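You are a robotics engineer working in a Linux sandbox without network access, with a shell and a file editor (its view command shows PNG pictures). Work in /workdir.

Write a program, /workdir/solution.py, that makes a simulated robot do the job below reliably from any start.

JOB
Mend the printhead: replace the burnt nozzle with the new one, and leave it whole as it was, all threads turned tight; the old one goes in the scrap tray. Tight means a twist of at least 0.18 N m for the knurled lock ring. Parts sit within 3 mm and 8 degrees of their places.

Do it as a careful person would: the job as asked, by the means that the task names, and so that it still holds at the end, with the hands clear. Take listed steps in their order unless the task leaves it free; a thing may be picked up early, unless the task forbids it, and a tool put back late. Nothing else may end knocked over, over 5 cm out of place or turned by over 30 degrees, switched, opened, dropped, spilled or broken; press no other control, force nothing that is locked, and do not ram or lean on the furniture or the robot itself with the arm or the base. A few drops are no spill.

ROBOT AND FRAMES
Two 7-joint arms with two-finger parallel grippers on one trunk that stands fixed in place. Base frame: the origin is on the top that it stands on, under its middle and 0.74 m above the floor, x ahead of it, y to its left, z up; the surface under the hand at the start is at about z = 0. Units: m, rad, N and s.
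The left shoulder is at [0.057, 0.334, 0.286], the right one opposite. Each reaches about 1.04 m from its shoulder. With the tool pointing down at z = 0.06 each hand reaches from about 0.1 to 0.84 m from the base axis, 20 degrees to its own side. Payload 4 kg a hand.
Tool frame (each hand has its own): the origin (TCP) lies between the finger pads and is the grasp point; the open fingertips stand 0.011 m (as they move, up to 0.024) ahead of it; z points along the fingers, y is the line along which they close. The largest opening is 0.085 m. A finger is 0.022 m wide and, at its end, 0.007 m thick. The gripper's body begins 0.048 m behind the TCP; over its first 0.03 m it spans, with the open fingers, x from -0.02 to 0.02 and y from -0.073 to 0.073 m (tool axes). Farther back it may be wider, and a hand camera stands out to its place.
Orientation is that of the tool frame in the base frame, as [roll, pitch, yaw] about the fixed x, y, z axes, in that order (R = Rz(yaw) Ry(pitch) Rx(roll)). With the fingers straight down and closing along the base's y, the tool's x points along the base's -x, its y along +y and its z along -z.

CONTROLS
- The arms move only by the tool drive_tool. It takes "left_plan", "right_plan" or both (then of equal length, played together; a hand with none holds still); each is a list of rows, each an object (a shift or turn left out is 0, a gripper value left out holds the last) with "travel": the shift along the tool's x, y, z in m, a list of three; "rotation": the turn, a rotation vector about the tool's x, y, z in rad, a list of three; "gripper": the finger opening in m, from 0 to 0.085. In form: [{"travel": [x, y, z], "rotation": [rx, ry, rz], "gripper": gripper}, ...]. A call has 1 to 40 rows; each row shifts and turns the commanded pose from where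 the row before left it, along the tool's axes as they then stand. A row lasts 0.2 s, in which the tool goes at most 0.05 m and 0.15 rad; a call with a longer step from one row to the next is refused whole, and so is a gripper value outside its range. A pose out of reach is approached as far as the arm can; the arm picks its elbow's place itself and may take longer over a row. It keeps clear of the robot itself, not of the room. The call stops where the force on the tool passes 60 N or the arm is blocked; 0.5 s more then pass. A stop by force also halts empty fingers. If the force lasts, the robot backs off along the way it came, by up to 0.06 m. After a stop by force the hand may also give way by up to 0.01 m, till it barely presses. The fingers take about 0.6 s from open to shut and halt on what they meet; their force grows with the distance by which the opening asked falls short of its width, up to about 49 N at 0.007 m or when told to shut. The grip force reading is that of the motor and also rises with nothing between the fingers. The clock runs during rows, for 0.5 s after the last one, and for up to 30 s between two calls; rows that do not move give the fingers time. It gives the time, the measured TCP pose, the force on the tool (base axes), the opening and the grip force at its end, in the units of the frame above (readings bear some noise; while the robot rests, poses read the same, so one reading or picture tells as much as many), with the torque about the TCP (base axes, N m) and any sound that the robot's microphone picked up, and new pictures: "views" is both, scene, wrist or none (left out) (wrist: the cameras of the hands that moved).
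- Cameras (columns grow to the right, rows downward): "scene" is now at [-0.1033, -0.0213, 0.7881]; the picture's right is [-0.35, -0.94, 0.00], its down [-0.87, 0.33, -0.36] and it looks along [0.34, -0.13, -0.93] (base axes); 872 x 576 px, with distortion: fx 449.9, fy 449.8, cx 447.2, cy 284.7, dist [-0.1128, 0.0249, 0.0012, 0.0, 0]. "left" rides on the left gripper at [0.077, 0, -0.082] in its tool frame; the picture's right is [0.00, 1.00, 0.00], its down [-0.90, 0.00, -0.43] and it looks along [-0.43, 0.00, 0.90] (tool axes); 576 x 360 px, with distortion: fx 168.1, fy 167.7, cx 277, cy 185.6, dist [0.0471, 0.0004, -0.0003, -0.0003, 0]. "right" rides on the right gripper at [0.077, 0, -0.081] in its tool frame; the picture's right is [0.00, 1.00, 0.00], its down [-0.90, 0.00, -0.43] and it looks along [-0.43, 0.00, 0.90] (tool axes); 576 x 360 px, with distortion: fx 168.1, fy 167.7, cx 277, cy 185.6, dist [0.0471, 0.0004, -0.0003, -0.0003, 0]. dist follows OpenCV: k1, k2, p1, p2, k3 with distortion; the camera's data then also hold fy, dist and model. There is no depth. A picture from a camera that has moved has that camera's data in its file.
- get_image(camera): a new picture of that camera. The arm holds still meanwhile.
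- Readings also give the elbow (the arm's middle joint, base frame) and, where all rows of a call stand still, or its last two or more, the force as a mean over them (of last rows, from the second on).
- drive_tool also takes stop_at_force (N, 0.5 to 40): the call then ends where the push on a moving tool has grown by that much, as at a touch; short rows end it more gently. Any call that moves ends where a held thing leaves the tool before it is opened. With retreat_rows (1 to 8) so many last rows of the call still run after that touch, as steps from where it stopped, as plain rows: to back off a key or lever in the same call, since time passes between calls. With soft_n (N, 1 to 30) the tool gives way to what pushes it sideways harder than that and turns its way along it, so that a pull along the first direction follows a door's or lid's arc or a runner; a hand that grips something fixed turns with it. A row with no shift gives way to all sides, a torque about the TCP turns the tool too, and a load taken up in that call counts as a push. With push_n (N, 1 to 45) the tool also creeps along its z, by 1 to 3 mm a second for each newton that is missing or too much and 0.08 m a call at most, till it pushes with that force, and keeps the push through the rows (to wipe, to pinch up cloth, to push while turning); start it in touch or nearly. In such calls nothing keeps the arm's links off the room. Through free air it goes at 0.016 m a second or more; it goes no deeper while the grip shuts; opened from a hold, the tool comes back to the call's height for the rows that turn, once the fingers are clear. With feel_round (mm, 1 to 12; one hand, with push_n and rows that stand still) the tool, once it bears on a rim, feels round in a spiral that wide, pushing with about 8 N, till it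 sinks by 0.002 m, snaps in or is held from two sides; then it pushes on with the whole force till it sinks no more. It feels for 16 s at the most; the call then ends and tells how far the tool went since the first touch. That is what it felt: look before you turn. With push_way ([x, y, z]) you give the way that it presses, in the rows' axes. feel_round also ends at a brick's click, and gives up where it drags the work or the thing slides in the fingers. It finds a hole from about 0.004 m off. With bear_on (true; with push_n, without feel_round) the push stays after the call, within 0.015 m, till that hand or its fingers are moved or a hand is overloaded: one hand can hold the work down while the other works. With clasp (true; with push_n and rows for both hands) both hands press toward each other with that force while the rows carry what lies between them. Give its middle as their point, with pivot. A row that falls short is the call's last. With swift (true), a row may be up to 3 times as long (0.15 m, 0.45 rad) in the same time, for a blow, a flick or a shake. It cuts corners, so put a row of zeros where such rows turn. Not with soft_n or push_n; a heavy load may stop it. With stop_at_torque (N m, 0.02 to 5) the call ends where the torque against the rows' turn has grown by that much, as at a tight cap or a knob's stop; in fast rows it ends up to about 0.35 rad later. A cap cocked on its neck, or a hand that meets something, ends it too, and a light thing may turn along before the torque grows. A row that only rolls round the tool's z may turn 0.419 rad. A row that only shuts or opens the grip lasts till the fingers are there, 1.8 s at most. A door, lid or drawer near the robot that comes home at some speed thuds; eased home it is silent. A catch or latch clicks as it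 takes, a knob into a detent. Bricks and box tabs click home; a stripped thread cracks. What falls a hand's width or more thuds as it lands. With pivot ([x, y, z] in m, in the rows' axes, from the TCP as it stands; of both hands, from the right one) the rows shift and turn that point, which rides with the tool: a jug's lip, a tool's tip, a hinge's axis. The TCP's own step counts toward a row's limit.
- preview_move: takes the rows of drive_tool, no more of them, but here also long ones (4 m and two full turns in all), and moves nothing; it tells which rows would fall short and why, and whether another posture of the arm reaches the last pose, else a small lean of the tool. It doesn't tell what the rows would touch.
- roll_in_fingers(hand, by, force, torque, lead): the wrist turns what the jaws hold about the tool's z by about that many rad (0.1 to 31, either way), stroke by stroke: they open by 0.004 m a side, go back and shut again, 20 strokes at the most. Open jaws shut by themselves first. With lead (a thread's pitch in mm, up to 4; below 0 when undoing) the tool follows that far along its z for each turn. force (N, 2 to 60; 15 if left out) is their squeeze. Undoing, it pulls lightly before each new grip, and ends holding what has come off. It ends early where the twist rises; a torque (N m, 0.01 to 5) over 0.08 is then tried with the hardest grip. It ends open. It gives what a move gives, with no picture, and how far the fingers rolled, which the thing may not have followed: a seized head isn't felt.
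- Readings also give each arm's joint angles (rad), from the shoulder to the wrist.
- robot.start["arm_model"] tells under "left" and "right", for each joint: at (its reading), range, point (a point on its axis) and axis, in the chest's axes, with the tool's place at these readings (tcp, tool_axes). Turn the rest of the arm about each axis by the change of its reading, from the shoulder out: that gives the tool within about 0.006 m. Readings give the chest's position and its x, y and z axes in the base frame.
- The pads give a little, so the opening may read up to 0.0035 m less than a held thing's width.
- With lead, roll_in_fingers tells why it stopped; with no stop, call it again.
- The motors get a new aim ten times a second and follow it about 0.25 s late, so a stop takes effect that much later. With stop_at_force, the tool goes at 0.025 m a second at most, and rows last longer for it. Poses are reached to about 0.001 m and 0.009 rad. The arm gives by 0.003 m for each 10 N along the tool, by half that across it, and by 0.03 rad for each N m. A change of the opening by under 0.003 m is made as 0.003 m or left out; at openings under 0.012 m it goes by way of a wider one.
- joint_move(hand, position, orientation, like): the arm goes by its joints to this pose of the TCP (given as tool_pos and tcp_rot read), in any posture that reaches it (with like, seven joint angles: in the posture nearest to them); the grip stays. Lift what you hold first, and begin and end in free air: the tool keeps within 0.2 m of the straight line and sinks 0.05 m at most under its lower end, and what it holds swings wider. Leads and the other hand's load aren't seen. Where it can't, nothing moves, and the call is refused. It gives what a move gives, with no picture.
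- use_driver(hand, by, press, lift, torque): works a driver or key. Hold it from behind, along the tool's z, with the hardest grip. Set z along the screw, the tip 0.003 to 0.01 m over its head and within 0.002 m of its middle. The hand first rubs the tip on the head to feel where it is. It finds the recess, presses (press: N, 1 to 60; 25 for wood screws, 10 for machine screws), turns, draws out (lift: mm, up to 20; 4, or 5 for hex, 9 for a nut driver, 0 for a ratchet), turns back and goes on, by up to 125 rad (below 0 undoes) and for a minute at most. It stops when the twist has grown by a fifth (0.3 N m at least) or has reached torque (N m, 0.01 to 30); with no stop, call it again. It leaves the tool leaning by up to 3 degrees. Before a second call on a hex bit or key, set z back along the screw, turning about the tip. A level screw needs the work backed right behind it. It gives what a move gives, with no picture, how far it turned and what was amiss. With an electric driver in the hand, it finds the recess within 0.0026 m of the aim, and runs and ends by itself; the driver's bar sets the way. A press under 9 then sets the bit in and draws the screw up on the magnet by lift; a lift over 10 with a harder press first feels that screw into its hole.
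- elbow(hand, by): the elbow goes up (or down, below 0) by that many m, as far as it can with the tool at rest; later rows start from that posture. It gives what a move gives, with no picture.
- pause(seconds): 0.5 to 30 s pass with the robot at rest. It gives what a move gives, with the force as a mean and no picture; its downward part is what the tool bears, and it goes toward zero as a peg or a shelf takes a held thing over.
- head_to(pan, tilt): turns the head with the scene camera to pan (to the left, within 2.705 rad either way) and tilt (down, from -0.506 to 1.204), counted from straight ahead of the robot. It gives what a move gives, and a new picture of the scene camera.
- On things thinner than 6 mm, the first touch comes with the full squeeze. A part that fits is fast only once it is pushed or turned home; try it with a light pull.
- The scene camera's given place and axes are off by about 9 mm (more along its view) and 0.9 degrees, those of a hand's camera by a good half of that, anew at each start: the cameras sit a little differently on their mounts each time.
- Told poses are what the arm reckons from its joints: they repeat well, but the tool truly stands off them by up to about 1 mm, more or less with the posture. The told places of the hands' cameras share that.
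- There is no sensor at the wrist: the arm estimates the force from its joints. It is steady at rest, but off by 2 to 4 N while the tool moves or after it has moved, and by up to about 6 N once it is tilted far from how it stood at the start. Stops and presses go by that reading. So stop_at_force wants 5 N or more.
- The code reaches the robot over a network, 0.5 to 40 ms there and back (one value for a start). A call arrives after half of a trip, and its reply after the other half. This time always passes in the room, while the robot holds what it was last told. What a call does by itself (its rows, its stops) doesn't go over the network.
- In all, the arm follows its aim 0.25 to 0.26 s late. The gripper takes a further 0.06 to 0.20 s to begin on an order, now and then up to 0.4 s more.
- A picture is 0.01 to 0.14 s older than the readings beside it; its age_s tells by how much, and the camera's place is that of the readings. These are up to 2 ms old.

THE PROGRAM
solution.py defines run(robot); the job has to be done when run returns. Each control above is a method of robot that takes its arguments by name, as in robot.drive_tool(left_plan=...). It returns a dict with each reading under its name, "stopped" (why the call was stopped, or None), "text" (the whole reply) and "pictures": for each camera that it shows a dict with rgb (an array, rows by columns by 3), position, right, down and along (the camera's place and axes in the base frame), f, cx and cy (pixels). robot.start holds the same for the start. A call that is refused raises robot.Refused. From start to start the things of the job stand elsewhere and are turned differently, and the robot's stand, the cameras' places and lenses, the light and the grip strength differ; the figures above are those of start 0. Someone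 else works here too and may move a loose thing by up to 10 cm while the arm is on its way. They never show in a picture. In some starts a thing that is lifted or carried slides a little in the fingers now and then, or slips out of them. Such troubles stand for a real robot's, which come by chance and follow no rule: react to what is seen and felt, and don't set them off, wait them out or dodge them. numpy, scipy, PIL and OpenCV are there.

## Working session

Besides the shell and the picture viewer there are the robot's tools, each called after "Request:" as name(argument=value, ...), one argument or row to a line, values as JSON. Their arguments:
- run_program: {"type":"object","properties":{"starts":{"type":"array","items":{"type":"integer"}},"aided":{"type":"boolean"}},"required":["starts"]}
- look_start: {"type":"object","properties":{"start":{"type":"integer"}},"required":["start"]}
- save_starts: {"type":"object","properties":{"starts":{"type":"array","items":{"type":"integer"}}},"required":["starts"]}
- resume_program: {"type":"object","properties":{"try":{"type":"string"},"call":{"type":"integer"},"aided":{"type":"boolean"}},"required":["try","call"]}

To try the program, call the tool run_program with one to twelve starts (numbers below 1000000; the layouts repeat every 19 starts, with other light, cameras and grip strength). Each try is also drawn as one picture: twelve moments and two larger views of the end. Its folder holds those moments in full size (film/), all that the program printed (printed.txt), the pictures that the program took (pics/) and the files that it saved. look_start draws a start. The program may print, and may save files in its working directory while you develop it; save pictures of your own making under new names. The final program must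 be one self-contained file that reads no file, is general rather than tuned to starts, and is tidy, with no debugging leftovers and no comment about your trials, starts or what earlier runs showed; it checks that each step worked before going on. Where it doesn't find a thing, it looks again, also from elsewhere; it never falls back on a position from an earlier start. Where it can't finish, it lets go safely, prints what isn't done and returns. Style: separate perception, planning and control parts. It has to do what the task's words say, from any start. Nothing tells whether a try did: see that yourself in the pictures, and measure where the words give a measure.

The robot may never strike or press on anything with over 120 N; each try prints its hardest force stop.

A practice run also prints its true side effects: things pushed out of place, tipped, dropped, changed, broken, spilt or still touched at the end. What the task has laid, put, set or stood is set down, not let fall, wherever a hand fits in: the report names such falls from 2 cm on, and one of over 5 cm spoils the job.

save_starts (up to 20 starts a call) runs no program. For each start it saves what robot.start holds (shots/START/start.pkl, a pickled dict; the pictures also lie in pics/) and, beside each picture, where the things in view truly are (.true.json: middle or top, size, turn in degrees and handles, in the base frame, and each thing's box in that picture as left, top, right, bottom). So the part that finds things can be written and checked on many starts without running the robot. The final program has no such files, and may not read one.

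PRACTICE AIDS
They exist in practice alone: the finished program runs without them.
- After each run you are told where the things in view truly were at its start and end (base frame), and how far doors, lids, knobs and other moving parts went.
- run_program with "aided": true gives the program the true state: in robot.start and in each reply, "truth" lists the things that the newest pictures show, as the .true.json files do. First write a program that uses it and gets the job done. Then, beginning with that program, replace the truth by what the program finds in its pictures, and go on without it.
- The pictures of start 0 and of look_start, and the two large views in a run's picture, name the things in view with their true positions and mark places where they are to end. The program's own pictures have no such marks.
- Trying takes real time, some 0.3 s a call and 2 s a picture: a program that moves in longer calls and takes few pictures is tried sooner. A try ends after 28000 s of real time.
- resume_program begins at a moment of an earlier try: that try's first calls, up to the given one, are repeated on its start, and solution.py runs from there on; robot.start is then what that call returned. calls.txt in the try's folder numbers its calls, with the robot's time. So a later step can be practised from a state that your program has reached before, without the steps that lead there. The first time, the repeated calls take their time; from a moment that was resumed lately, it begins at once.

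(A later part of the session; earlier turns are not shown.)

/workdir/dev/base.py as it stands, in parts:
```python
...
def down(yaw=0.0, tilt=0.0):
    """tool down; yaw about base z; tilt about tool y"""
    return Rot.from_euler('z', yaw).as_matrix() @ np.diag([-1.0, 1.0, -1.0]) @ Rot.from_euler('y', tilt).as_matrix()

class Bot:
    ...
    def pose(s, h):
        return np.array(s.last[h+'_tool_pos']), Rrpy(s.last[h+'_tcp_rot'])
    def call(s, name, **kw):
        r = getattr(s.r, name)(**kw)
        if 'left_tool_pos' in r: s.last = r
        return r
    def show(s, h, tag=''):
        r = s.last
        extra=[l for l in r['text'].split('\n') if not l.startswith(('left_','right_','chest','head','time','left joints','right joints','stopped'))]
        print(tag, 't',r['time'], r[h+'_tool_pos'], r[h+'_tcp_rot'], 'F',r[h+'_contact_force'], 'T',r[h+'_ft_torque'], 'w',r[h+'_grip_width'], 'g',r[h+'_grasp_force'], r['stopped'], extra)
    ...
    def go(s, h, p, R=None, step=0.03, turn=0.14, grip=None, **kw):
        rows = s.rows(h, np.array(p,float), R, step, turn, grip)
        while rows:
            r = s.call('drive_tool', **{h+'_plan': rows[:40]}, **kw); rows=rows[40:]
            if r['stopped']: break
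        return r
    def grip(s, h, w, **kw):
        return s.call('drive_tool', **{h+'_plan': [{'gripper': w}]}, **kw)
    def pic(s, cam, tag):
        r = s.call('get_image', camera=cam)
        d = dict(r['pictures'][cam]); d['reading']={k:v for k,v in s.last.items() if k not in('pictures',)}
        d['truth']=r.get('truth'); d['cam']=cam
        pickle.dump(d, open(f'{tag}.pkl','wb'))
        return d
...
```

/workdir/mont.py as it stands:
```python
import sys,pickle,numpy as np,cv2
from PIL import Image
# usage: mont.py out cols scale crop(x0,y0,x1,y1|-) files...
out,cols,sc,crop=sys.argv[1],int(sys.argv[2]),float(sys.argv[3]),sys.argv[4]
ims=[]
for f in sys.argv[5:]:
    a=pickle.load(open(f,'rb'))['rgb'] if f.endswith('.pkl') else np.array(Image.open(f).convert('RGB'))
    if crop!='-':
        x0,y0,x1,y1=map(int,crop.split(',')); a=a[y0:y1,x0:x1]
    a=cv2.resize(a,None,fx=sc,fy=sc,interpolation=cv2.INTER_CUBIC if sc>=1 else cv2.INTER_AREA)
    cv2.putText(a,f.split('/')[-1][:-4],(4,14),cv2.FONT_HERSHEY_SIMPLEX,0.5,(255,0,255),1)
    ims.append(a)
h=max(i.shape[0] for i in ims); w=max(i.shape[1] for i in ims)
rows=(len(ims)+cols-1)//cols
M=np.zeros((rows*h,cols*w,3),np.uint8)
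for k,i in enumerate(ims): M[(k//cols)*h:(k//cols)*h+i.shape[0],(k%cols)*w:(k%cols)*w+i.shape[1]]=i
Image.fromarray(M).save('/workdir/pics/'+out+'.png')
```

View /workdir/pics/a.png

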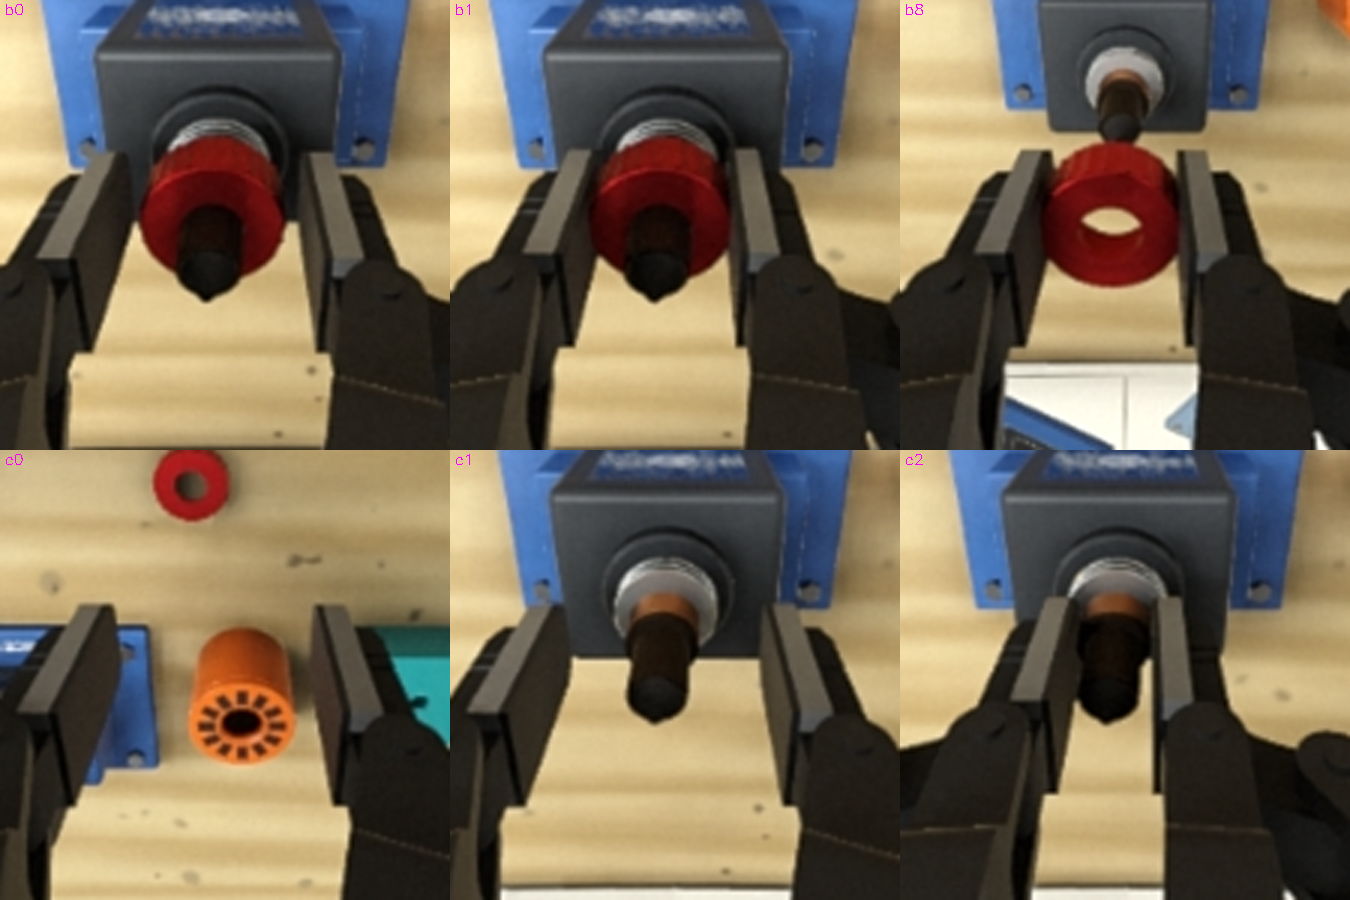

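```bash
cd /workdir; cat runs/003_start0/calls.txt | sed -n '48,60p'; cat > dev/e3.py <<'E'
def run(robot):
    b=Bot(robot); h='left'
    P=np.array([0.29,0.065])
    def tr(tag):
        d=b.pic(h,tag)
        print(tag,[(t['name'],t['centre'],t['yaw'],t['tilt']) for t in d['truth'] if 'centre' in t and t['name'] in('burnt nozzle','new nozzle')])
    b.go(h,[P[0],P[1],0.122],down(0)); b.show(h); 
    b.grip(h,0.008); b.show(h); tr('c2')
    for i in range(6):
        b.call('drive_tool',left_plan=[{'travel':[0,0,-0.002]}]); b.show(h,'pull')
        if b.last['left_contact_force'][2]<-25: return
    b.go(h,[P[0],P[1],0.16],down(0),step=0.01); b.show(h); tr('c3')
    b.go(h,[P[0]+0.03,P[1],0.16],down(0),step=0.01); b.show(h); tr('c4')
    b.go(h,[P[0],-0.175,0.16],down(0)); b.show(h); tr('c5')
    b.go(h,[P[0],-0.175,0.06],down(0)); b.show(h);
    b.go(h,[P[0],-0.175,0.04],down(0),stop_at_force=5); b.show(h); tr('c6')
    b.grip(h,0.04); b.show(h); tr('c7')
    b.go(h,[P[0],-0.175,0.16],down(0)); b.show(h); tr('c8')
    b.grip(h,0.085)
    b.go(h,[P[0]+0.03,P[1],0.15],down(0)); b.show(h); tr('d0')
    b.go(h,[P[0]+0.02,P[1],0.09],down(0)); b.show(h); tr('d1')
    b.go(h,[P[0],P[1],0.09],down(0)); b.show(h); tr('d2')
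    b.go(h,[P[0]-0.03,P[1],0.085],down(0)); b.show(h); tr('d3')
    b.go(h,[P[0]-0.03,P[1],0.16],down(0)); b.show(h); 
    b.go(h,[0.158,0.051,0.16],down(0)); b.show(h); tr('d4')
    b.go(h,[0.158,0.051,0.07],down(0)); b.show(h); tr('d5')
    b.go(h,[0.158,0.051,0.03],down(0)); b.show(h); tr('d6')
    b.go(h,[0.128,0.051,0.03],down(0)); b.show(h); tr('d7')
E
cat dev/base.py dev/e3.py > solution.py
```

```text
48 144.3 s drive_tool
49 144.3 s get_image
50 145.2 s drive_tool
51 145.3 s get_image
52 146.0 s drive_tool
53 147.8 s drive_tool
54 148.7 s drive_tool
55 148.8 s get_image
56 149.9 s drive_tool
57 149.9 s get_image
58 150.7 s drive_tool
59 151.4 s drive_tool
60 152.2 s drive_tool
```

Request:
resume_program(
  try="003_start0",
  call=53,
  aided=true,
)

```text
start 0: the program ran to its end; ended at 174 s after 40 calls; force stops 0; side effects: head nozzle worn was dropped, not set down; picture: runs/004_start0/film.png
truly, at the start (base frame, m): new nozzle middle [0.158, 0.051, 0.023], turned -156.0 degrees; fan duct middle [0.29, 0.065, 0.087], turned -90.0 degrees; burnt nozzle middle [0.29, 0.065, 0.097], turned -90.0 degrees; scrap tray top [0.29, -0.175, 0.004], turned -90.0 degrees; nozzle holder middle [0.27, 0.255, 0.014], turned -90.0 degrees; scrap tray middle [0.29, -0.175, 0.013], turned -90.0 degrees; printhead leaflet middle [0.622, -0.008, 0.133], turned -90.0 degrees
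truly, at the end (base frame, m): new nozzle middle [0.158, 0.051, 0.023], turned -156.0 degrees; knurled lock ring middle [0.173, 0.154, 0.007], turned -82.0 degrees; fan duct middle [0.271, 0.175, 0.021], turned -90.0 degrees; burnt nozzle middle [0.303, -0.071, 0.023], turned -90.0 degrees; scrap tray top [0.29, -0.175, 0.004], turned -90.0 degrees; nozzle holder middle [0.27, 0.256, 0.014], turned -90.0 degrees; scrap tray middle [0.29, -0.175, 0.013], turned -90.0 degrees; printhead leaflet middle [0.622, -0.008, 0.133], turned -90.0 degrees
-90.0, 0)]
 t 165.3 [0.3191, 0.0656, 0.1506] [-3.138, -0.004, -3.136] F [0.4, -1.5, 1.4] T [0.22, -0.03, 0.0] w 0.0851 g 0.1 None []
d0 [('new nozzle', [0.158, 0.051, 0.023], -156.0, 0), ('burnt nozzle', [0.303, -0.071, 0.023], -90.0, 0)]
 t 166.5 [0.3101, 0.0656, 0.0891] [3.14, 0.005, 3.138] F [1.4, -0.5, 1.9] T [0.05, 0.1, 0.03] w 0.0851 g 0.0 None []
d1 [('new nozzle', [0.158, 0.051, 0.023], -156.0, 0), ('burnt nozzle', [0.303, -0.071, 0.023], -90.0, 0)]
 t 167.3 [0.2897, 0.0644, 0.0904] [3.14, 0.0, 3.138] F [2.3, -0.6, 0.2] T [0.09, 0.31, -0.04] w 0.0851 g 0.1 None []
d2 [('new nozzle', [0.158, 0.051, 0.023], -156.0, 0), ('burnt nozzle', [0.303, -0.071, 0.023], -90.0, 0)]
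 t 169.0 [0.2599, 0.0649, 0.0849] [3.142, -0.004, -3.136] F [1.3, 0.2, 0.9] T [0.06, 0.11, -0.09] w 0.0851 g 0.1 None []
d3 [('new nozzle', [0.158, 0.051, 0.023], -156.0, 0), ('burnt nozzle', [0.303, -0.071, 0.023], -90.0, 0)]
 t 170.8 [0.26, 0.0647, 0.161] [-3.141, 0.002, 3.14] F [-0.1, -0.1, 0.4] T [-0.02, -0.17, -0.1] w 0.0851 g 0.1 None []
 t 171.6 [0.2577, 0.0647, 0.1604] [-3.141, 0.002, -3.142] F [1.2, -0.3, 0.7] T [0.07, 0.04, -0.13] w 0.0851 g 0.1 None ["left hand out of reach, approached as far as the arm can: row 1 (row 1: the arm would meet the robot's body; short by 0.024 m and 0.0 rad)"]
d4 [('new nozzle', [0.158, 0.051, 0.023], -156.0, 0), ('burnt nozzle', [0.303, -0.071, 0.023], -90.0, 0)]
 t 172.4 [0.2577, 0.0645, 0.1605] [-3.141, 0.002, -3.142] F [1.0, -0.1, 0.6] T [0.05, 0.02, -0.14] w 0.0851 g 0.0 None ["left hand out of reach, approached as far as the arm can: row 1 (row 1: the arm would meet the robot's body; short by 0.027 m and 0.0 rad)"]
d5 [('new nozzle', [0.158, 0.051, 0.023], -156.0, 0), ('burnt nozzle', [0.303, -0.071, 0.023], -90.0, 0)]
 t 173.2 [0.2523, 0.0634, 0.1531] [-3.141, 0.002, -3.142] F [1.7, -1.2, 1.5] T [0.19, 0.34, 0.04] w 0.0851 g 0.0 None ["left hand out of reach, approached as far as the arm can: row 1 (row 1: the arm would meet the robot's body; short by 0.018 m and 0.0 rad)"]
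d6 [('new nozzle', [0.158, 0.051, 0.023], -156.0, 0), ('burnt nozzle', [0.303, -0.071, 0.023], -90.0, 0)]
 t 173.9 [0.2524, 0.0635, 0.1532] [-3.141, 0.002, -3.142] F [1.7, -1.2, 1.5] T [0.2, 0.32, 0.05] w 0.0851 g 0.1 None ["left hand out of reach, approached as far as the arm can: row 1 (row 1: the arm would meet the robot's body; short by 0.029 m and 0.0 rad)"]
d7 [('new nozzle', [0.158, 0.051, 0.023], -156.0, 0), ('burnt nozzle', [0.303, -0.071, 0.023], -90.0, 0)]
```

```bash
cd /workdir/runs/004_start0; head -22 printed.txt | cut -c1-420; python3 ../../mont.py a 4 3 200,130,340,300 c2.pkl c3.pkl c4.pkl c6.pkl d0.pkl d1.pkl d2.pkl d3.pkl
```

```text
 t 148.5 [0.2903, 0.0652, 0.1229] [3.142, 0.005, -3.14] F [0.2, -1.2, 1.7] T [0.13, 0.04, 0.11] w 0.0455 g 0.0 None []
 t 150.1 [0.2901, 0.0652, 0.1228] [-3.14, 0.005, -3.142] F [0.2, -1.4, 1.7] T [0.15, 0.02, 0.11] w 0.0124 g 23.1 None []
c2 [('new nozzle', [0.158, 0.051, 0.023], -156.0, 0), ('burnt nozzle', [0.29, 0.065, 0.097], -90.0, 0)]
pull t 150.9 [0.2899, 0.0649, 0.1251] [-3.14, 0.005, -3.142] F [1.0, -1.4, -0.1] T [0.14, 0.12, 0.05] w 0.0124 g 22.3 None []
pull t 151.7 [0.2899, 0.0649, 0.127] [-3.14, 0.005, -3.142] F [1.2, -0.5, -0.1] T [0.1, 0.11, -0.09] w 0.0124 g 22.7 None []
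pull t 152.4 [0.29, 0.065, 0.1288] [-3.14, 0.005, -3.142] F [0.8, -1.4, -0.2] T [0.13, 0.13, -0.11] w 0.0124 g 22.4 None []
pull t 153.2 [0.2902, 0.0648, 0.1307] [3.142, 0.005, -3.142] F [0.5, -0.5, -0.2] T [0.11, -0.04, -0.03] w 0.0124 g 22.6 None []
pull t 153.9 [0.2901, 0.0649, 0.1329] [-3.14, 0.007, -3.141] F [0.1, 0.4, -0.4] T [-0.09, -0.01, -0.08] w 0.0124 g 22.1 None []
pull t 154.6 [0.29, 0.0648, 0.1347] [-3.14, 0.007, -3.141] F [-0.3, -0.3, 0.9] T [0.01, -0.23, -0.27] w 0.0124 g 22.0 None []
 t 155.8 [0.2904, 0.0659, 0.1609] [3.141, -0.002, -3.14] F [1.3, -0.1, -1.5] T [-0.11, 0.21, -0.2] w 0.0124 g 23.1 None []
c3 [('new nozzle', [0.158, 0.051, 0.023], -156.0, 0), ('burnt nozzle', [0.29, 0.066, 0.134], -90.0, 1)]
 t 157.2 [0.3198, 0.0652, 0.1587] [-3.141, 0.003, -3.142] F [-0.9, -1.3, -0.3] T [0.24, -0.14, -0.08] w 0.0124 g 22.5 None []
c4 [('new nozzle', [0.158, 0.051, 0.023], -156.0, 0), ('burnt nozzle', [0.32, 0.065, 0.132], -90.0, 0)]
 t 159.1 [0.3032, -0.0678, 0.1594] [-3.141, -0.002, -3.142] F [0.8, -0.1, 0.9] T [0.01, 0.27, 0.02] w 0.0124 g 22.7 None ['left hand out of reach, approached as far as the arm can: row 6 (row 6: joint 6, 7 at its end (1 is at the shoulder); short by 0.028 m and 0.0 rad)']
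c5 [('new nozzle', [0.158, 0.051, 0.023], -156.0, 0), ('burnt nozzle', [0.303, -0.068, 0.133], -90.0, 1)]
 t 159.9 [0.303, -0.0685, 0.1576] [-3.129, 0.0, 3.133] F [-0.3, 0.1, 1.6] T [0.02, -0.11, -0.01] w 0.0124 g 22.8 None ['left hand out of reach, approached as far as the arm can: row 1 (row 1: joint 6, 7 at its end (1 is at the shoulder); short by 0.026 m and 0.0 rad)']
 t 160.6 [0.3029, -0.0705, 0.1539] [-3.129, 0.0, 3.133] F [0.2, -0.4, 1.1] T [-0.04, 0.04, 0.0] w 0.0124 g 23.2 None ['left hand out of reach, approached as far as the arm can: row 1 (row 1: joint 6, 7 at its end (1 is at the shoulder); short by 0.023 m and 0.0 rad)']
c6 [('new nozzle', [0.158, 0.051, 0.023], -156.0, 0), ('burnt nozzle', [0.303, -0.071, 0.128], -90.0, 1)]
 t 161.8 [0.303, -0.0705, 0.1539] [-3.129, 0.0, 3.133] F [0.0, -0.4, 1.4] T [-0.03, 0.02, 0.01] w 0.04 g 0.0 None ['heard: thud']
c7 [('new nozzle', [0.158, 0.051, 0.023], -156.0, 0), ('burnt nozzle', [0.302, -0.071, 0.023], -90.0, 0)]
 t 162.6 [0.3037, -0.0719, 0.154] [-3.129, 0.0, 3.124] F [0.8, -0.2, 0.7] T [-0.09, 0.1, -0.03] w 0.04 g 0.1 None ['left hand out of reach, approached as far as the arm can: row 1 (row 1: joint 6, 7 at its end (1 is at the shoulder); short by 0.025 m and 0.0 rad)']
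c8 [('new nozzle', [0.158, 0.051, 0.023], -156.0, 0), ('burnt nozzle', [0.302, -0.071, 0.023], -90.0, 0)]
```

View /workdir/pics/a.png

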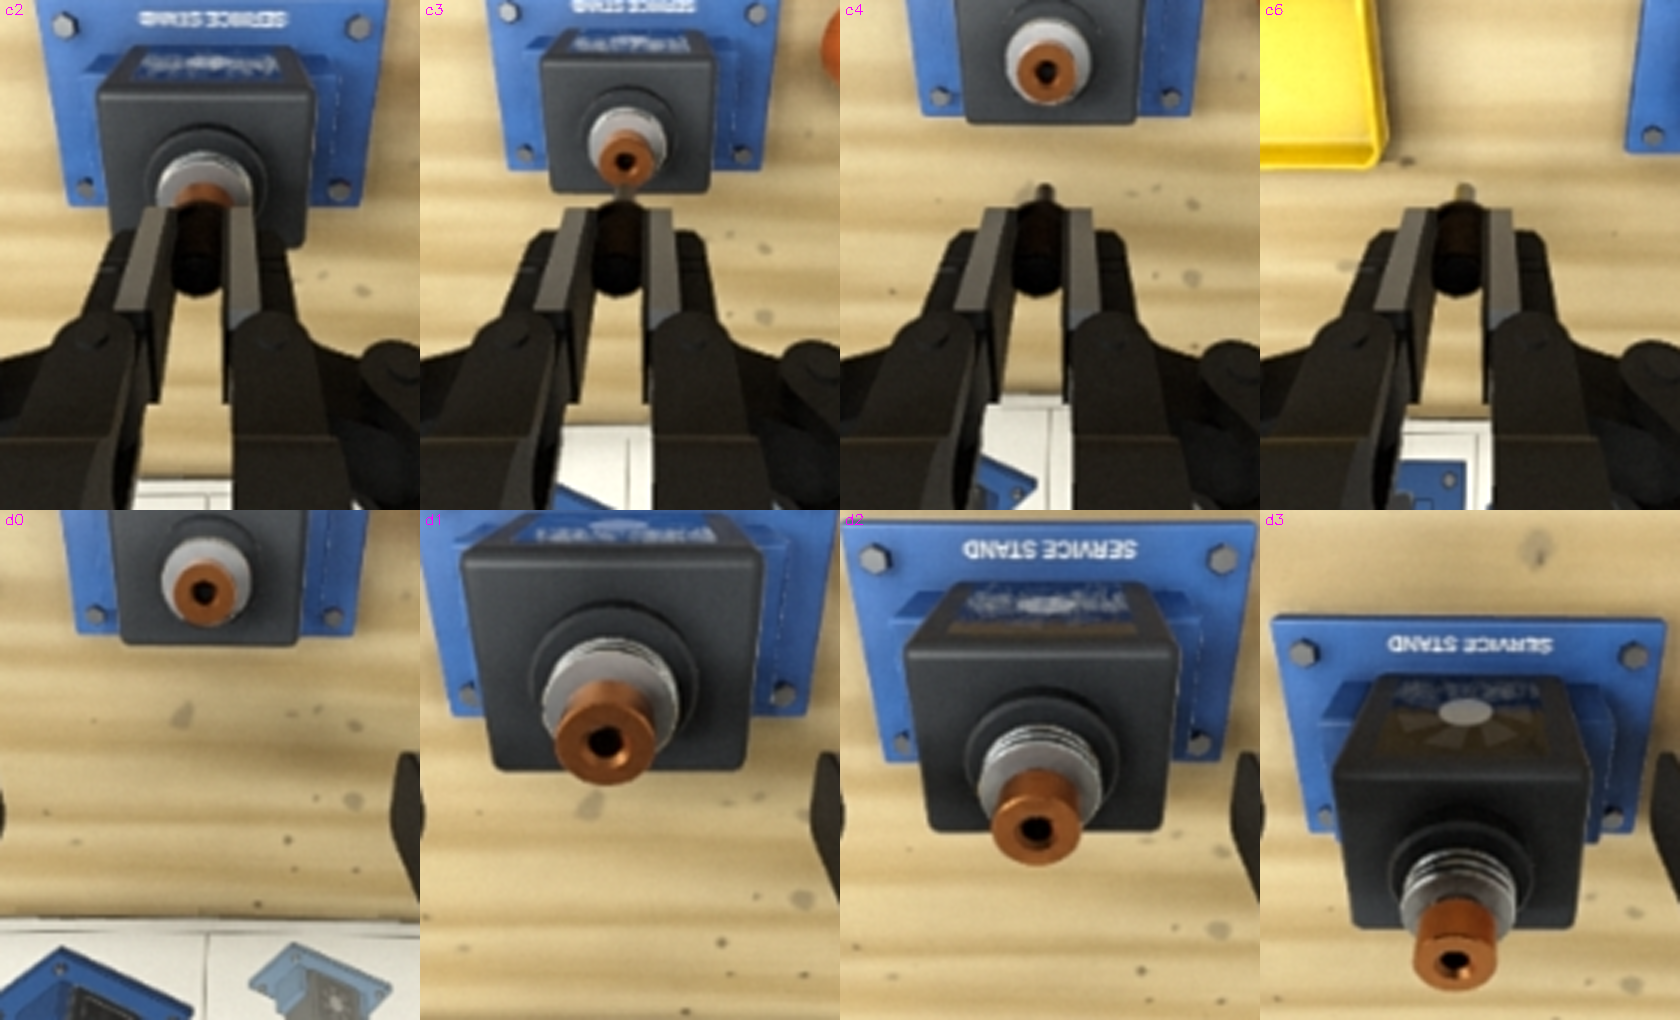

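```bash
cd /workdir/runs/004_start0; ls film; python3 -c "
import pickle
for t in ['c2','c5','d0','d3','d4']:
    r=pickle.load(open(t+'.pkl','rb'))['reading']; print(t,r['left_tool_pos'],r['left_joint angles'],r['left_elbow'],r['right_joint angles'])
print(r['text'])
"; python3 ../../mont.py a 2 1 - film/11_*.png ../../shots/11/pics/000_scene.png ../../shots/17/pics/000_scene.png ../../shots/15/pics/000_scene.png
```

```text
00_31s.png
01_54s.png
02_54s.png
03_83s.png
04_120s.png
05_139s.png
06_139s.png
07_148s.png
08_156s.png
09_165s.png
10_165s.png
11_174s.png
c2 [0.2901, 0.0652, 0.1228] [1.785, 0.935, 1.595, 2.124, -1.004, 1.265, -2.883] [-0.002, -0.0069, 0.5301] [0.632, -0.197, 0.592, 2.028, 0.115, 1.278, 3.058]
c5 [0.3032, -0.0678, 0.1594] [1.696, 1.452, 2.072, 1.691, -1.372, 2.049, -3.068] [0.0221, -0.0868, 0.3301] [0.632, -0.197, 0.592, 2.028, 0.115, 1.278, 3.058]
d0 [0.3191, 0.0656, 0.1506] [1.662, 1.218, 1.909, 2.021, -1.107, 1.707, -2.695] [0.0381, -0.0668, 0.4251] [0.632, -0.199, 0.592, 2.028, 0.115, 1.278, 3.058]
d3 [0.2599, 0.0649, 0.0849] [1.831, 1.15, 1.684, 2.22, -1.166, 1.408, -2.768] [-0.0271, -0.0471, 0.452] [0.632, -0.197, 0.592, 2.028, 0.115, 1.278, 3.058]
d4 [0.2577, 0.0647, 0.1604] [1.937, 0.806, 1.658, 2.126, -0.859, 1.253, -3.037] [-0.039, 0.0379, 0.5721] [0.632, -0.199, 0.592, 2.028, 0.115, 1.278, 3.058]
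time: 171.6
left_tool_pos: [0.2577, 0.0647, 0.1604]
left_tcp_rot: [-3.141, 0.002, -3.142]
left_contact_force: [1.2, -0.3, 0.7]
left_ft_torque: [0.07, 0.04, -0.13]
left_grip_width: 0.0851
left_grasp_force: 0.1
left_joint angles: [1.937, 0.806, 1.658, 2.126, -0.859, 1.253, -3.037]
left_elbow: [-0.039, 0.0379, 0.5721]
left hand out of reach, approached as far as the arm can: row 1 (row 1: the arm would meet the robot's body; short by 0.024 m and 0.0 rad)
right_tool_pos: [0.3003, -0.3502, 0.3]
right_tcp_rot: [3.141, 0.004, 3.142]
right_contact_force: [0.3, 1.1, -0.5]
right_ft_torque: [-0.29, 0.08, 0.09]
right_grip_width: 0.0851
right_grasp_force: 0.0
right_joint angles: [0.632, -0.199, 0.592, 2.028, 0.115, 1.278, 3.058]
right_elbow: [-0.0, -0.3819, 0.699]
left joints allow a turn about the tool's z of: [6.283, 0.0]
chest position: [0.0, -0.0001, 0.2861]
chest axes: [[1.0, 0.0, 0.0], [0.0, 1.0, 0.0], [0.0, 0.0, 1.0]]
head pan, tilt: [-0.36, 1.201]
```

View /workdir/pics/a.png

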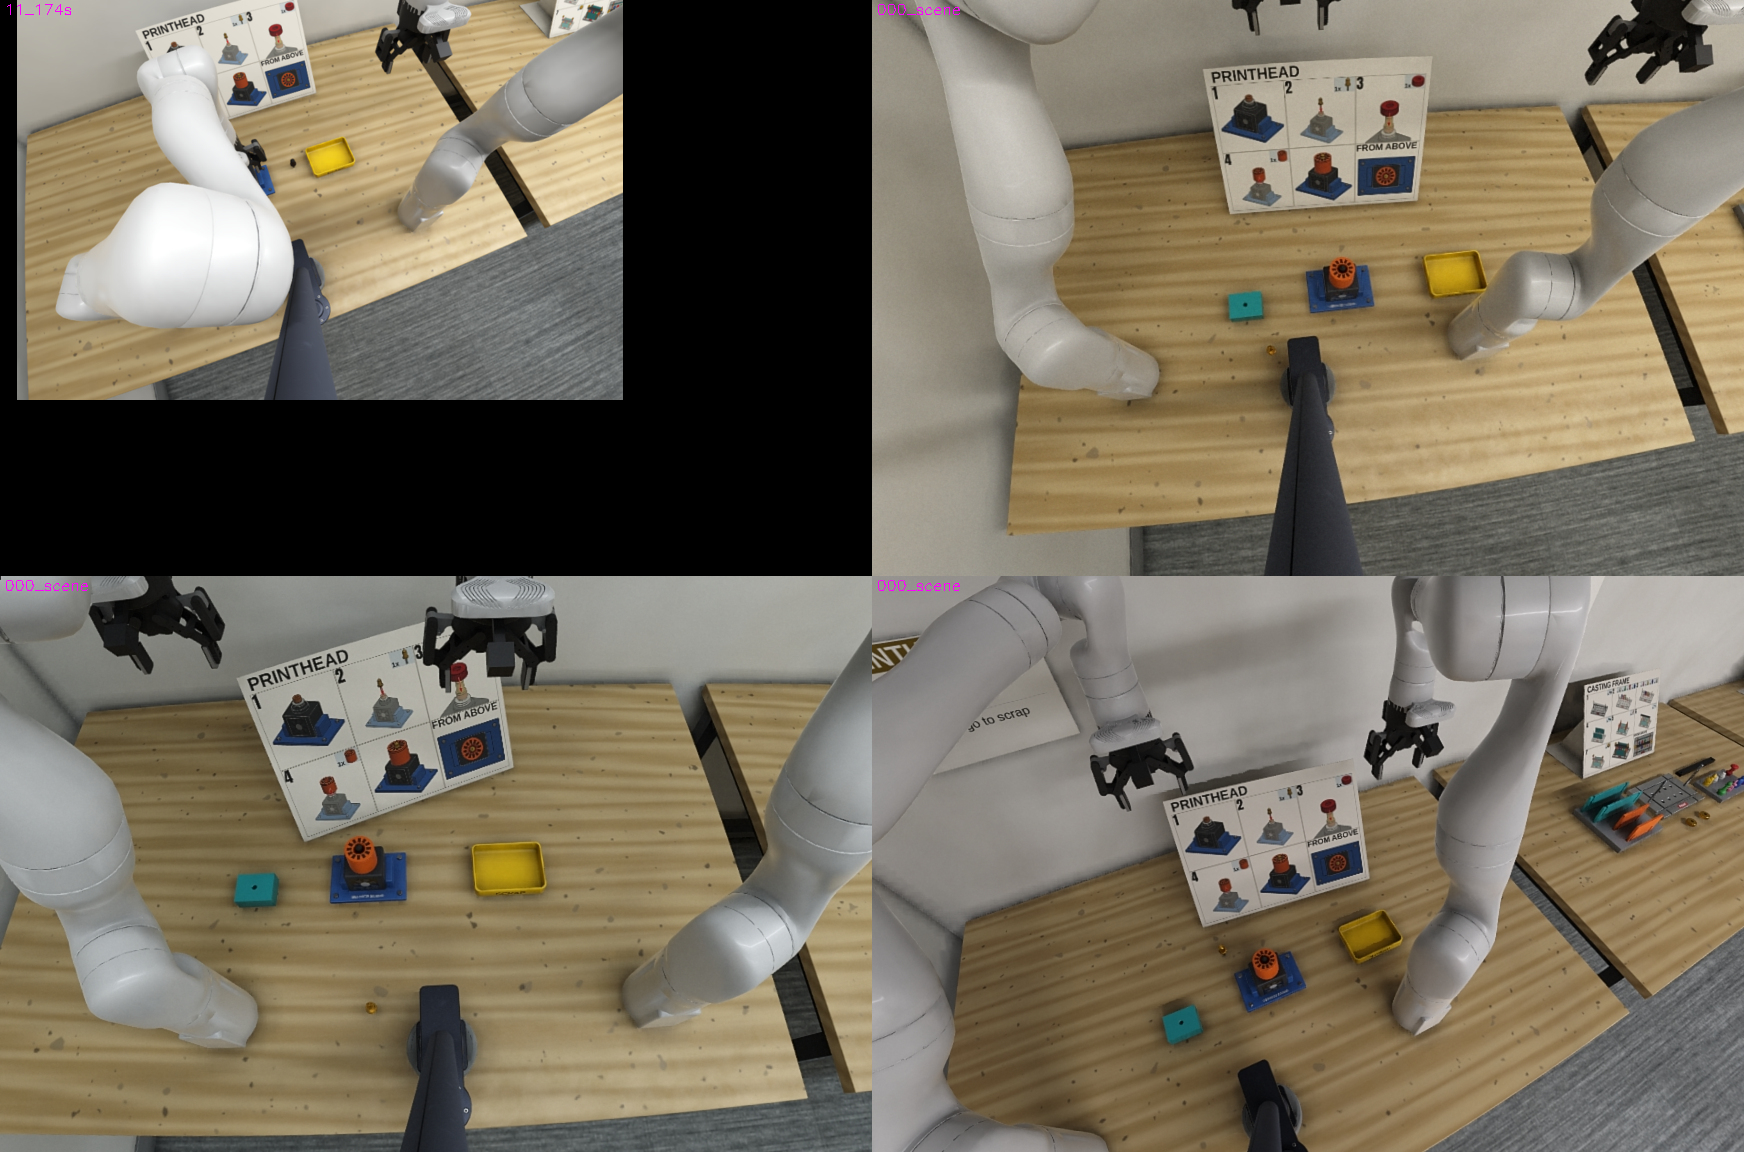

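```bash
cd /workdir; cat > dev/kin0.py <<'E'
import pickle,numpy as np,glob
from scipy.spatial.transform import Rotation as Rot
np.set_printoptions(precision=4,suppress=True,linewidth=150)
def fk(m,chest,q):
    R=np.eye(3);t=np.zeros(3);pts=[];axs=[]
    for i in range(7):
        a=np.array(m['axis'][i]);a/=np.linalg.norm(a);p=np.array(m['point'][i])
        pts.append(R@p+t+chest);axs.append(R@a)
        Ri=Rot.from_rotvec(a*(q[i]-m['at'][i])).as_matrix()
        t=R@(p-Ri@p)+t;R=R@Ri
    return R@np.array(m['tcp'])+t+chest,R@np.array(m['tool_axes']).T,np.array(pts),np.array(axs)
if __name__=='__main__':
    for s in [0,1,5,11]:
        S=pickle.load(open(f'/workdir/shots/{s}/start.pkl','rb'));ch=np.array(S['chest position'])
        for h in ['left','right']:
            m=S['arm_model'][h]
            p,R,pts,axs=fk(m,ch,np.zeros(7))
            print(s,h,np.round(m['at'],2),p,R.ravel()); 
            if s==0: print(np.c_[pts,axs])
    S=pickle.load(open('/workdir/shots/0/start.pkl','rb'));ch=np.array(S['chest position']);m=S['arm_model']['left']
    for f in sorted(glob.glob('/workdir/runs/00[23]_start0/[ab]*.pkl')):
        r=pickle.load(open(f,'rb'))['reading'];q=r['left_joint angles']
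        p,R,pts,_=fk(m,ch,q)
        print(f[-6:],np.array(r['left_tool_pos']),r['left_tcp_rot'][2],(p-r['left_tool_pos'])*1000,np.array(q),np.array(r['left_elbow']))
E
python3 dev/kin0.py
```

```text
0 left [-0.62  0.52 -1.28  1.44  0.5   1.54  2.52] [0.06   0.3285 1.3307] [-1.      0.0001  0.     -0.0001 -1.     -0.0001  0.     -0.0001  1.    ]
[[ 0.06    0.3299  0.1578  0.      0.     -1.    ]
 [ 0.0601  0.3353  0.2861 -0.      1.      0.    ]
 [ 0.06    0.3416  0.4965 -0.      0.      1.    ]
 [ 0.06    0.3353  0.7068 -0.0001  1.      0.0001]
 [ 0.06    0.3289  0.9153  0.     -0.0001  1.    ]
 [ 0.06    0.3287  1.0212 -0.0001  1.      0.    ]
 [ 0.06    0.3285  1.1886  0.     -0.0001  1.    ]]
0 right [ 0.31  0.17 -0.4   1.42  0.07  1.56  2.43] [ 0.0601 -0.3287  1.3307] [-1.     -0.0001  0.      0.0001 -1.      0.      0.      0.      1.    ]
[[ 0.06   -0.3301  0.1578  0.      0.      1.    ]
 [ 0.06   -0.3355  0.2861  0.      1.      0.    ]
 [ 0.06   -0.3419  0.4966  0.     -0.     -1.    ]
 [ 0.0601 -0.3355  0.7069  0.0001  1.     -0.0001]
 [ 0.0601 -0.3291  0.9153 -0.     -0.0001 -1.    ]
 [ 0.06   -0.3289  1.0212 -0.      1.     -0.    ]
 [ 0.06   -0.3287  1.1887 -0.     -0.     -1.    ]]
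1 left [-1.01  0.57 -1.59  1.63  0.57  1.53  2.54] [0.0598 0.3283 1.3304] [-1.     -0.     -0.      0.     -1.     -0.0001 -0.     -0.0001  1.    ]
1 right [ 0.41  0.2  -0.32  1.43  0.06  1.52  2.41] [ 0.0601 -0.3289  1.3304] [-1.     -0.      0.0001  0.     -1.     -0.      0.0001 -0.      1.    ]
5 left [ 0.44  0.67 -0.29  0.88  0.18  1.62  2.48] [0.0598 0.3288 1.3305] [-1.      0.     -0.     -0.     -1.     -0.0001 -0.     -0.0001  1.    ]
5 right [ 0.56  0.49  1.18  1.48 -0.45  1.47 -2.52] [ 0.06   -0.3286  1.3305] [-1.      0.     -0.0002 -0.     -1.     -0.     -0.0002 -0.      1.    ]
11 left [ 0.79  0.58  0.14  0.76 -0.07  1.81  2.45] [0.0599 0.3289 1.3305] [-1.     -0.0001  0.0001  0.0001 -1.      0.0001  0.0001  0.0001  1.    ]
11 right [-0.2   0.1   0.44  1.57 -0.04  1.48 -2.5 ] [ 0.06   -0.3284  1.3306] [-1.     -0.      0.      0.     -1.     -0.0001  0.     -0.0001  1.    ]
a0.pkl [0.2898 0.0652 0.2003] 3.141 [-0.2318  0.2073 -0.0362] [ 0.026  0.468 -1.141  1.943  0.494  1.052  1.756] [0.2449 0.334  0.664 ]
a1.pkl [0.2905 0.0641 0.1453] 3.141 [-0.0036  0.6769  0.0453] [ 0.12   0.553 -1.031  2.032  0.611  0.904  1.655] [0.2759 0.312  0.6472]
a2.pkl [0.29   0.0654 0.1455] 1.571 [0.3665 0.2664 0.0678] [-0.026  0.824 -1.424  2.037  0.915  1.15   2.901] [0.3638 0.3489 0.5759]
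a3.pkl [0.2894 0.0659 0.0892] 3.138 [-0.2089 -0.6856  0.346 ] [ 0.227  0.642 -0.895  2.108  0.757  0.752  1.529] [0.303  0.2821 0.6259]
a4.pkl [0.2896 0.0649 0.0894] 3.138 [-0.7375 -0.0189  0.2635] [ 0.222  0.644 -0.899  2.107  0.754  0.752  1.536] [0.3042 0.2829 0.6251]
a5.pkl [0.2895 0.0651 0.1705] 3.138 [-0.1245 -0.0885  0.0516] [ 0.072  0.51  -1.086  1.998  0.552  0.965  1.707] [0.26   0.3239 0.6562]
a6.pkl [0.2898 0.1753 0.1697] 3.14 [ 0.1027 -0.382   0.4375] [-0.415  0.384 -1.262  2.203  0.483  0.874  1.997] [0.1948 0.4001 0.6779]
a7.pkl [0.2701 0.1752 0.0248] 3.14 [0.1797 0.139  0.091 ] [ 0.209  0.634 -0.571  2.445  1.178  0.356  1.302] [0.302  0.285  0.6271]
a8.pkl [0.2904 0.0649 0.1442] -3.134 [-0.313  0.712  0.154] [ 0.127  0.55  -1.014  2.03   0.595  0.901  1.665] [0.2749 0.3109 0.6471]
a9.pkl [0.2903 0.0649 0.1004] 3.141 [ 0.3855 -0.1832  0.5479] [ 0.211  0.616 -0.909  2.094  0.714  0.773  1.567] [0.295  0.2869 0.632 ]
b0.pkl [0.2908 0.0649 0.1057] 3.14 [-0.0217  0.3058 -0.0239] [ 0.204  0.609 -0.92   2.086  0.7    0.791  1.58 ] [0.2932 0.2901 0.634 ]
b1.pkl [0.2907 0.0652 0.1055] 3.14 [-0.4535 -0.1457  0.1775] [ 0.206  0.609 -0.92   2.086  0.7    0.792  1.58 ] [0.293  0.289  0.6339]
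b2.pkl [0.2894 0.0651 0.106 ] -0.154 [ 0.1825 -0.4228  0.115 ] [ 0.78   0.414 -0.094  2.112  0.063  0.614 -0.764] [0.184  0.215  0.6711]
b3.pkl [0.29   0.0651 0.107 ] 2.986 [-0.3431  0.0303  0.0158] [ 1.669  0.665  1.192  2.138 -0.81   0.904 -2.976] [0.0429 0.0659 0.6128]
b4.pkl [0.2905 0.0652 0.1077] 2.979 [-0.5734  0.2609  0.2084] [ 1.658  0.663  1.189  2.133 -0.808  0.915 -2.965] [0.046  0.0668 0.614 ]
b5.pkl [0.2893 0.0648 0.1137] -3.133 [-0.4682 -0.3075  0.1778] [ 1.737  0.778  1.384  2.131 -0.915  1.066 -3.011] [0.0209 0.032  0.581 ]
b8.pkl [0.2897 0.0654 0.1633] 3.142 [-0.2523 -0.0407  0.1407] [ 1.824  0.848  1.651  2.065 -0.888  1.309 -2.964] [-0.0082  0.0171  0.5591]
b9.pkl [0.1801 0.1692 0.1293] -3.142 [-0.633   0.2933  0.1524] [ 2.124  0.723  1.899  2.531 -0.801  1.058 -2.8  ] [-0.0769  0.0821  0.597 ]
```

```bash
cd /workdir; cat > dev/e4.py <<'E'
def run(robot):
    b=Bot(robot); h='left'
    b.go('right',[0.35,-0.4,0.3],down(0.5))
    b.go(h,[0.30,0.1,0.25],down(0)); b.show(h)
    b.go(h,[0.22,0.03,0.2],down(0,0.9)); b.show(h); b.pic(h,'m0')
    b.go(h,[0.22,0.13,0.2],down(0.6,0.9)); b.show(h); b.pic(h,'m1')
    b.go(h,[0.20,0.03,0.12],down(0,0.5)); b.show(h); b.pic(h,'m2')
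    b.go(h,[0.30,0.1,0.25],down(0)); b.show(h)
    b.go('right',[0.45,-0.33,0.2],down(-1.57,0.9)); b.show('right'); b.pic('right','m3')
    b.go('right',[0.35,-0.4,0.3],down(0.5))
    first=True
    for yaw in [0,math.pi/2,math.pi]:
      for z in [0.2,0.05]:
        b.go(h,[0.25,0.0,0.2],down(yaw),turn=0.14); b.show(h)
        for ang in [0,45,90]:
            a=math.radians(ang); u=np.array([math.cos(a),math.sin(a),0])
            p0,R0=b.pose(h)
            pts=[np.array([0.2,0,0.2])*1, 0.17*u+[0.02,0,z]]+[r*u+[0,0,z] for r in np.arange(0.16,0.02,-0.005)]
            rows=[];c=p0
            for p in pts:
                rows.append({'travel':(R0.T@(p-c)).tolist()}); c=p
            r=robot.preview_move(left_plan=rows)
            if first: print(r.keys(), r['text'][:1500]); first=False
            import re
            m=re.search(r'row (\d+)',r['text'])
            print(round(yaw,2),z,ang, None if not m else np.round(pts[int(m.group(1))-1],3), r['text'][:200].replace('\n',' | '))
E
cat dev/base.py dev/e4.py > solution.py
```

```text
(no output)
```

Request:
run_program(
  starts=[10],
)

```text
start 10: the program ran to its end; ended at 30 s after 36 calls; force stops 0; side effects: none; picture: runs/005_start10/film.png
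truly, at the start (base frame, m): new nozzle middle [0.275, -0.133, 0.023], turned 106.0 degrees; knurled lock ring middle [0.34, -0.035, 0.094], turned -90.0 degrees; fan duct middle [0.34, -0.035, 0.087], turned -90.0 degrees; burnt nozzle middle [0.34, -0.035, 0.097], turned -90.0 degrees; scrap tray top [0.34, -0.275, 0.004], turned -90.0 degrees; printhead leaflet middle [0.575, 0.076, 0.133], turned -89.0 degrees; scrap tray middle [0.34, -0.275, 0.013], turned -90.0 degrees; nozzle holder middle [0.32, 0.155, 0.014], turned -90.0 degrees
truly, at the end (base frame, m): new nozzle middle [0.275, -0.133, 0.023], turned 106.0 degrees; fan duct middle [0.34, -0.035, 0.087], turned -90.0 degrees; burnt nozzle middle [0.34, -0.035, 0.097], turned -90.0 degrees; scrap tray top [0.34, -0.275, 0.004], turned -90.0 degrees; nozzle holder middle [0.32, 0.155, 0.014], turned -90.0 degrees; scrap tray middle [0.34, -0.275, 0.013], turned -90.0 degrees; printhead leaflet middle [0.575, 0.076, 0.133], turned -89.0 degrees
y 0.007 m and 0.0 rad; no clear posture reaches the last pose from here)
 t 26.4 [0.2497, -0.0004, 0.2001] [-3.14, 0.002, -1.562] F [0.6, 0.2, 1.0] T [0.07, 0.21, 0.01] w 0.0853 g 0.1 None []
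1.57 0.05 0 [0.105 0.    0.05 ] left hand would fall short: row 14, 15, 16, 17, 18, 19, 20, 21, 22, 23, 24, 25, 26, 27, 28, 29, 30, 31 (row 14: the arm would meet the robot's body; short by 0.004 m and 0.0 rad; no clear posture reac
1.57 0.05 45 [0.06 0.06 0.05] left hand would fall short: row 18, 19, 20, 21, 22, 23, 24, 25, 26, 27, 28, 29, 30, 31 (row 18: the arm would meet the robot's body; short by 0.004 m and 0.0 rad; no clear posture reaches the last pos
1.57 0.05 90 [0.02 0.17 0.05] left hand would fall short: row 2, 3, 4, 5, 6, 7, 8, 9, 10, 11, 13, 14, 15, 16, 17, 18, 19, 20, 21, 22, 23, 24, 25, 26, 27, 28, 29, 30, 31 (row 2: joint 4 at its end (1 is at the shoulder); short by 0
 t 29.5 [0.2495, -0.0003, 0.2004] [3.14, -0.003, -0.002] F [0.5, 0.3, 1.5] T [0.1, 0.2, -0.08] w 0.0853 g 0.2 None []
3.14 0.2 0 [0.02 0.   0.2 ] left hand would fall short: row 31 (row 31: the arm would meet the robot's body; short by 0.005 m and 0.0 rad; no clear posture reaches the last pose from here; it does with the tool turned by [-0.192
3.14 0.2 45 [0.021 0.021 0.2  ] left hand would fall short: row 29, 30, 31 (row 29: the arm would meet the robot's body; short by 0.003 m and 0.0 rad; no clear posture reaches the last pose from here; it does with the tool turned by
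3.14 0.2 90 [0.   0.06 0.2 ] left hand would fall short: row 23, 24, 25, 26, 27, 28, 29, 30, 31 (row 23: the arm would meet the robot's body; short by 0.004 m and 0.0 rad; no clear posture reaches the last pose from here; it does
 t 30.4 [0.2497, -0.0003, 0.2002] [3.14, -0.003, -0.002] F [0.5, 0.4, 1.5] T [0.1, 0.21, -0.09] w 0.0853 g 0.1 None []
3.14 0.05 0 [0.06 0.   0.05] left hand would fall short: row 23, 24, 25, 26, 27, 28, 29, 30, 31 (row 23: the arm would meet the robot's body; short by 0.004 m and 0.0 rad; no clear posture reaches the last pose from here)
3.14 0.05 45 [0.06 0.06 0.05] left hand would fall short: row 18, 19, 20, 21, 22, 23, 24, 25, 26, 27, 28, 29, 30, 31 (row 18: the arm would meet the robot's body; short by 0.004 m and 0.0 rad; no clear posture reaches the last pos
3.14 0.05 90 [0.02 0.17 0.05] left hand would fall short: row 2, 3, 4, 5, 6, 7, 8, 9, 10, 11, 14, 15, 16, 17, 18, 19, 20, 21, 22, 23, 24, 25, 26, 27, 28, 29, 30, 31 (row 2: joint 4 at its end (1 is at the shoulder); short by 0.083
```

```bash
cd /workdir/runs/005_start10; grep -v '^ t' printed.txt | sed -E 's/row [0-9]+(, [0-9]+)+/rows../' | cut -c1-260 | head -24;  grep '^ t' printed.txt | head -5 | cut -c1-300; python3 ../../mont.py a 2 1.4 - m0.pkl m1.pkl m2.pkl m3.pkl
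```

```text
dict_keys(['stopped', 'text', 'left hand would fall short', 'pictures']) left hand would fall short: rows.. (row 23: the arm would meet the robot's body; short by 0.004 m and 0.0 rad; no clear posture reaches the last pose from here; it does with the tool turn
0 0.2 0 [0.06 0.   0.2 ] left hand would fall short: rows.. (row 23: the arm would meet the robot's body; short by 0.004 m and 0.0 rad; no clear posture reaches the last pose from here; it does
0 0.2 45 [0.028 0.028 0.2  ] left hand would fall short: rows.. (row 27: the arm would meet the robot's body; short by 0.005 m and 0.0 rad; no clear posture reaches the last pose from here; it does with the tool t
0 0.2 90 [0.   0.06 0.2 ] left hand would fall short: rows.. (row 23: the arm would meet the robot's body; short by 0.006 m and 0.0 rad; no clear posture reaches the last pose from here; it does
0 0.05 0 [0.095 0.    0.05 ] left hand would fall short: rows.. (row 16: the arm would meet the robot's body; short by 0.008 m and 0.0 rad; no clear posture reaches the 
0 0.05 45 [0.06 0.06 0.05] left hand would fall short: rows.. (row 18: the arm would meet the robot's body; short by 0.006 m and 0.0 rad; no clear posture reaches the last pos
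0 0.05 90 [0.02 0.17 0.05] left hand would fall short: rows.. (row 2: joint 4 at its end (1 is at the shoulder); short by 0.082 m a
1.57 0.2 0 [0.055 0.    0.2  ] left hand would fall short: rows.. (row 24: the arm would meet the robot's body; short by 0.004 m and 0.0 rad; no clear posture reaches the last pose from here)
1.57 0.2 45 [0.032 0.032 0.2  ] left hand would fall short: rows.. (row 26: the arm would meet the robot's body; short by 0.003 m and 0.0 rad; no clear posture reaches the last pose from here)
1.57 0.2 90 [0.   0.07 0.2 ] left hand would fall short: rows.. (row 21: the arm would meet the robot's body; short by 0.007 m and 0.0 rad; no clear posture reaches the last pose from here)
1.57 0.05 0 [0.105 0.    0.05 ] left hand would fall short: rows.. (row 14: the arm would meet the robot's body; short by 0.004 m and 0.0 rad; no clear posture reac
1.57 0.05 45 [0.06 0.06 0.05] left hand would fall short: rows.. (row 18: the arm would meet the robot's body; short by 0.004 m and 0.0 rad; no clear posture reaches the last pos
1.57 0.05 90 [0.02 0.17 0.05] left hand would fall short: rows.. (row 2: joint 4 at its end (1 is at the shoulder); short by 0
3.14 0.2 0 [0.02 0.   0.2 ] left hand would fall short: row 31 (row 31: the arm would meet the robot's body; short by 0.005 m and 0.0 rad; no clear posture reaches the last pose from here; it does with the tool turned by [-0.192
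3.14 0.2 45 [0.021 0.021 0.2  ] left hand would fall short: rows.. (row 29: the arm would meet the robot's body; short by 0.003 m and 0.0 rad; no clear posture reaches the last pose from here; it does with the tool turned by
3.14 0.2 90 [0.   0.06 0.2 ] left hand would fall short: rows.. (row 23: the arm would meet the robot's body; short by 0.004 m and 0.0 rad; no clear posture reaches the last pose from here; it does
3.14 0.05 0 [0.06 0.   0.05] left hand would fall short: rows.. (row 23: the arm would meet the robot's body; short by 0.004 m and 0.0 rad; no clear posture reaches the last pose from here)
3.14 0.05 45 [0.06 0.06 0.05] left hand would fall short: rows.. (row 18: the arm would meet the robot's body; short by 0.004 m and 0.0 rad; no clear posture reaches the last pos
3.14 0.05 90 [0.02 0.17 0.05] left hand would fall short: rows.. (row 2: joint 4 at its end (1 is at the shoulder); short by 0.083
 t 3.7 [0.2989, 0.0996, 0.2496] [3.141, 0.002, 3.141] F [0.2, 0.5, 0.4] T [0.07, 0.36, 0.01] w 0.0853 g 0.0 None []
 t 5.6 [0.2213, 0.03, 0.2005] [3.14, -0.902, 3.141] F [0.4, 2.1, 2.1] T [-0.01, 0.07, 0.15] w 0.0853 g 0.0 None []
 t 7.2 [0.2185, 0.1302, 0.1998] [-3.131, -0.902, -2.546] F [-0.2, 2.9, 0.2] T [-0.07, 0.08, 0.04] w 0.0853 g 0.0 None []
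 t 9.2 [0.2003, 0.0298, 0.1199] [3.137, -0.501, -3.14] F [-0.1, 1.4, 0.6] T [0.03, 0.31, -0.03] w 0.0853 g 0.2 None []
 t 11.1 [0.3009, 0.1004, 0.2495] [3.14, 0.002, 3.14] F [-1.0, 0.9, 0.6] T [-0.15, 0.05, -0.03] w 0.0853 g 0.1 None []
```

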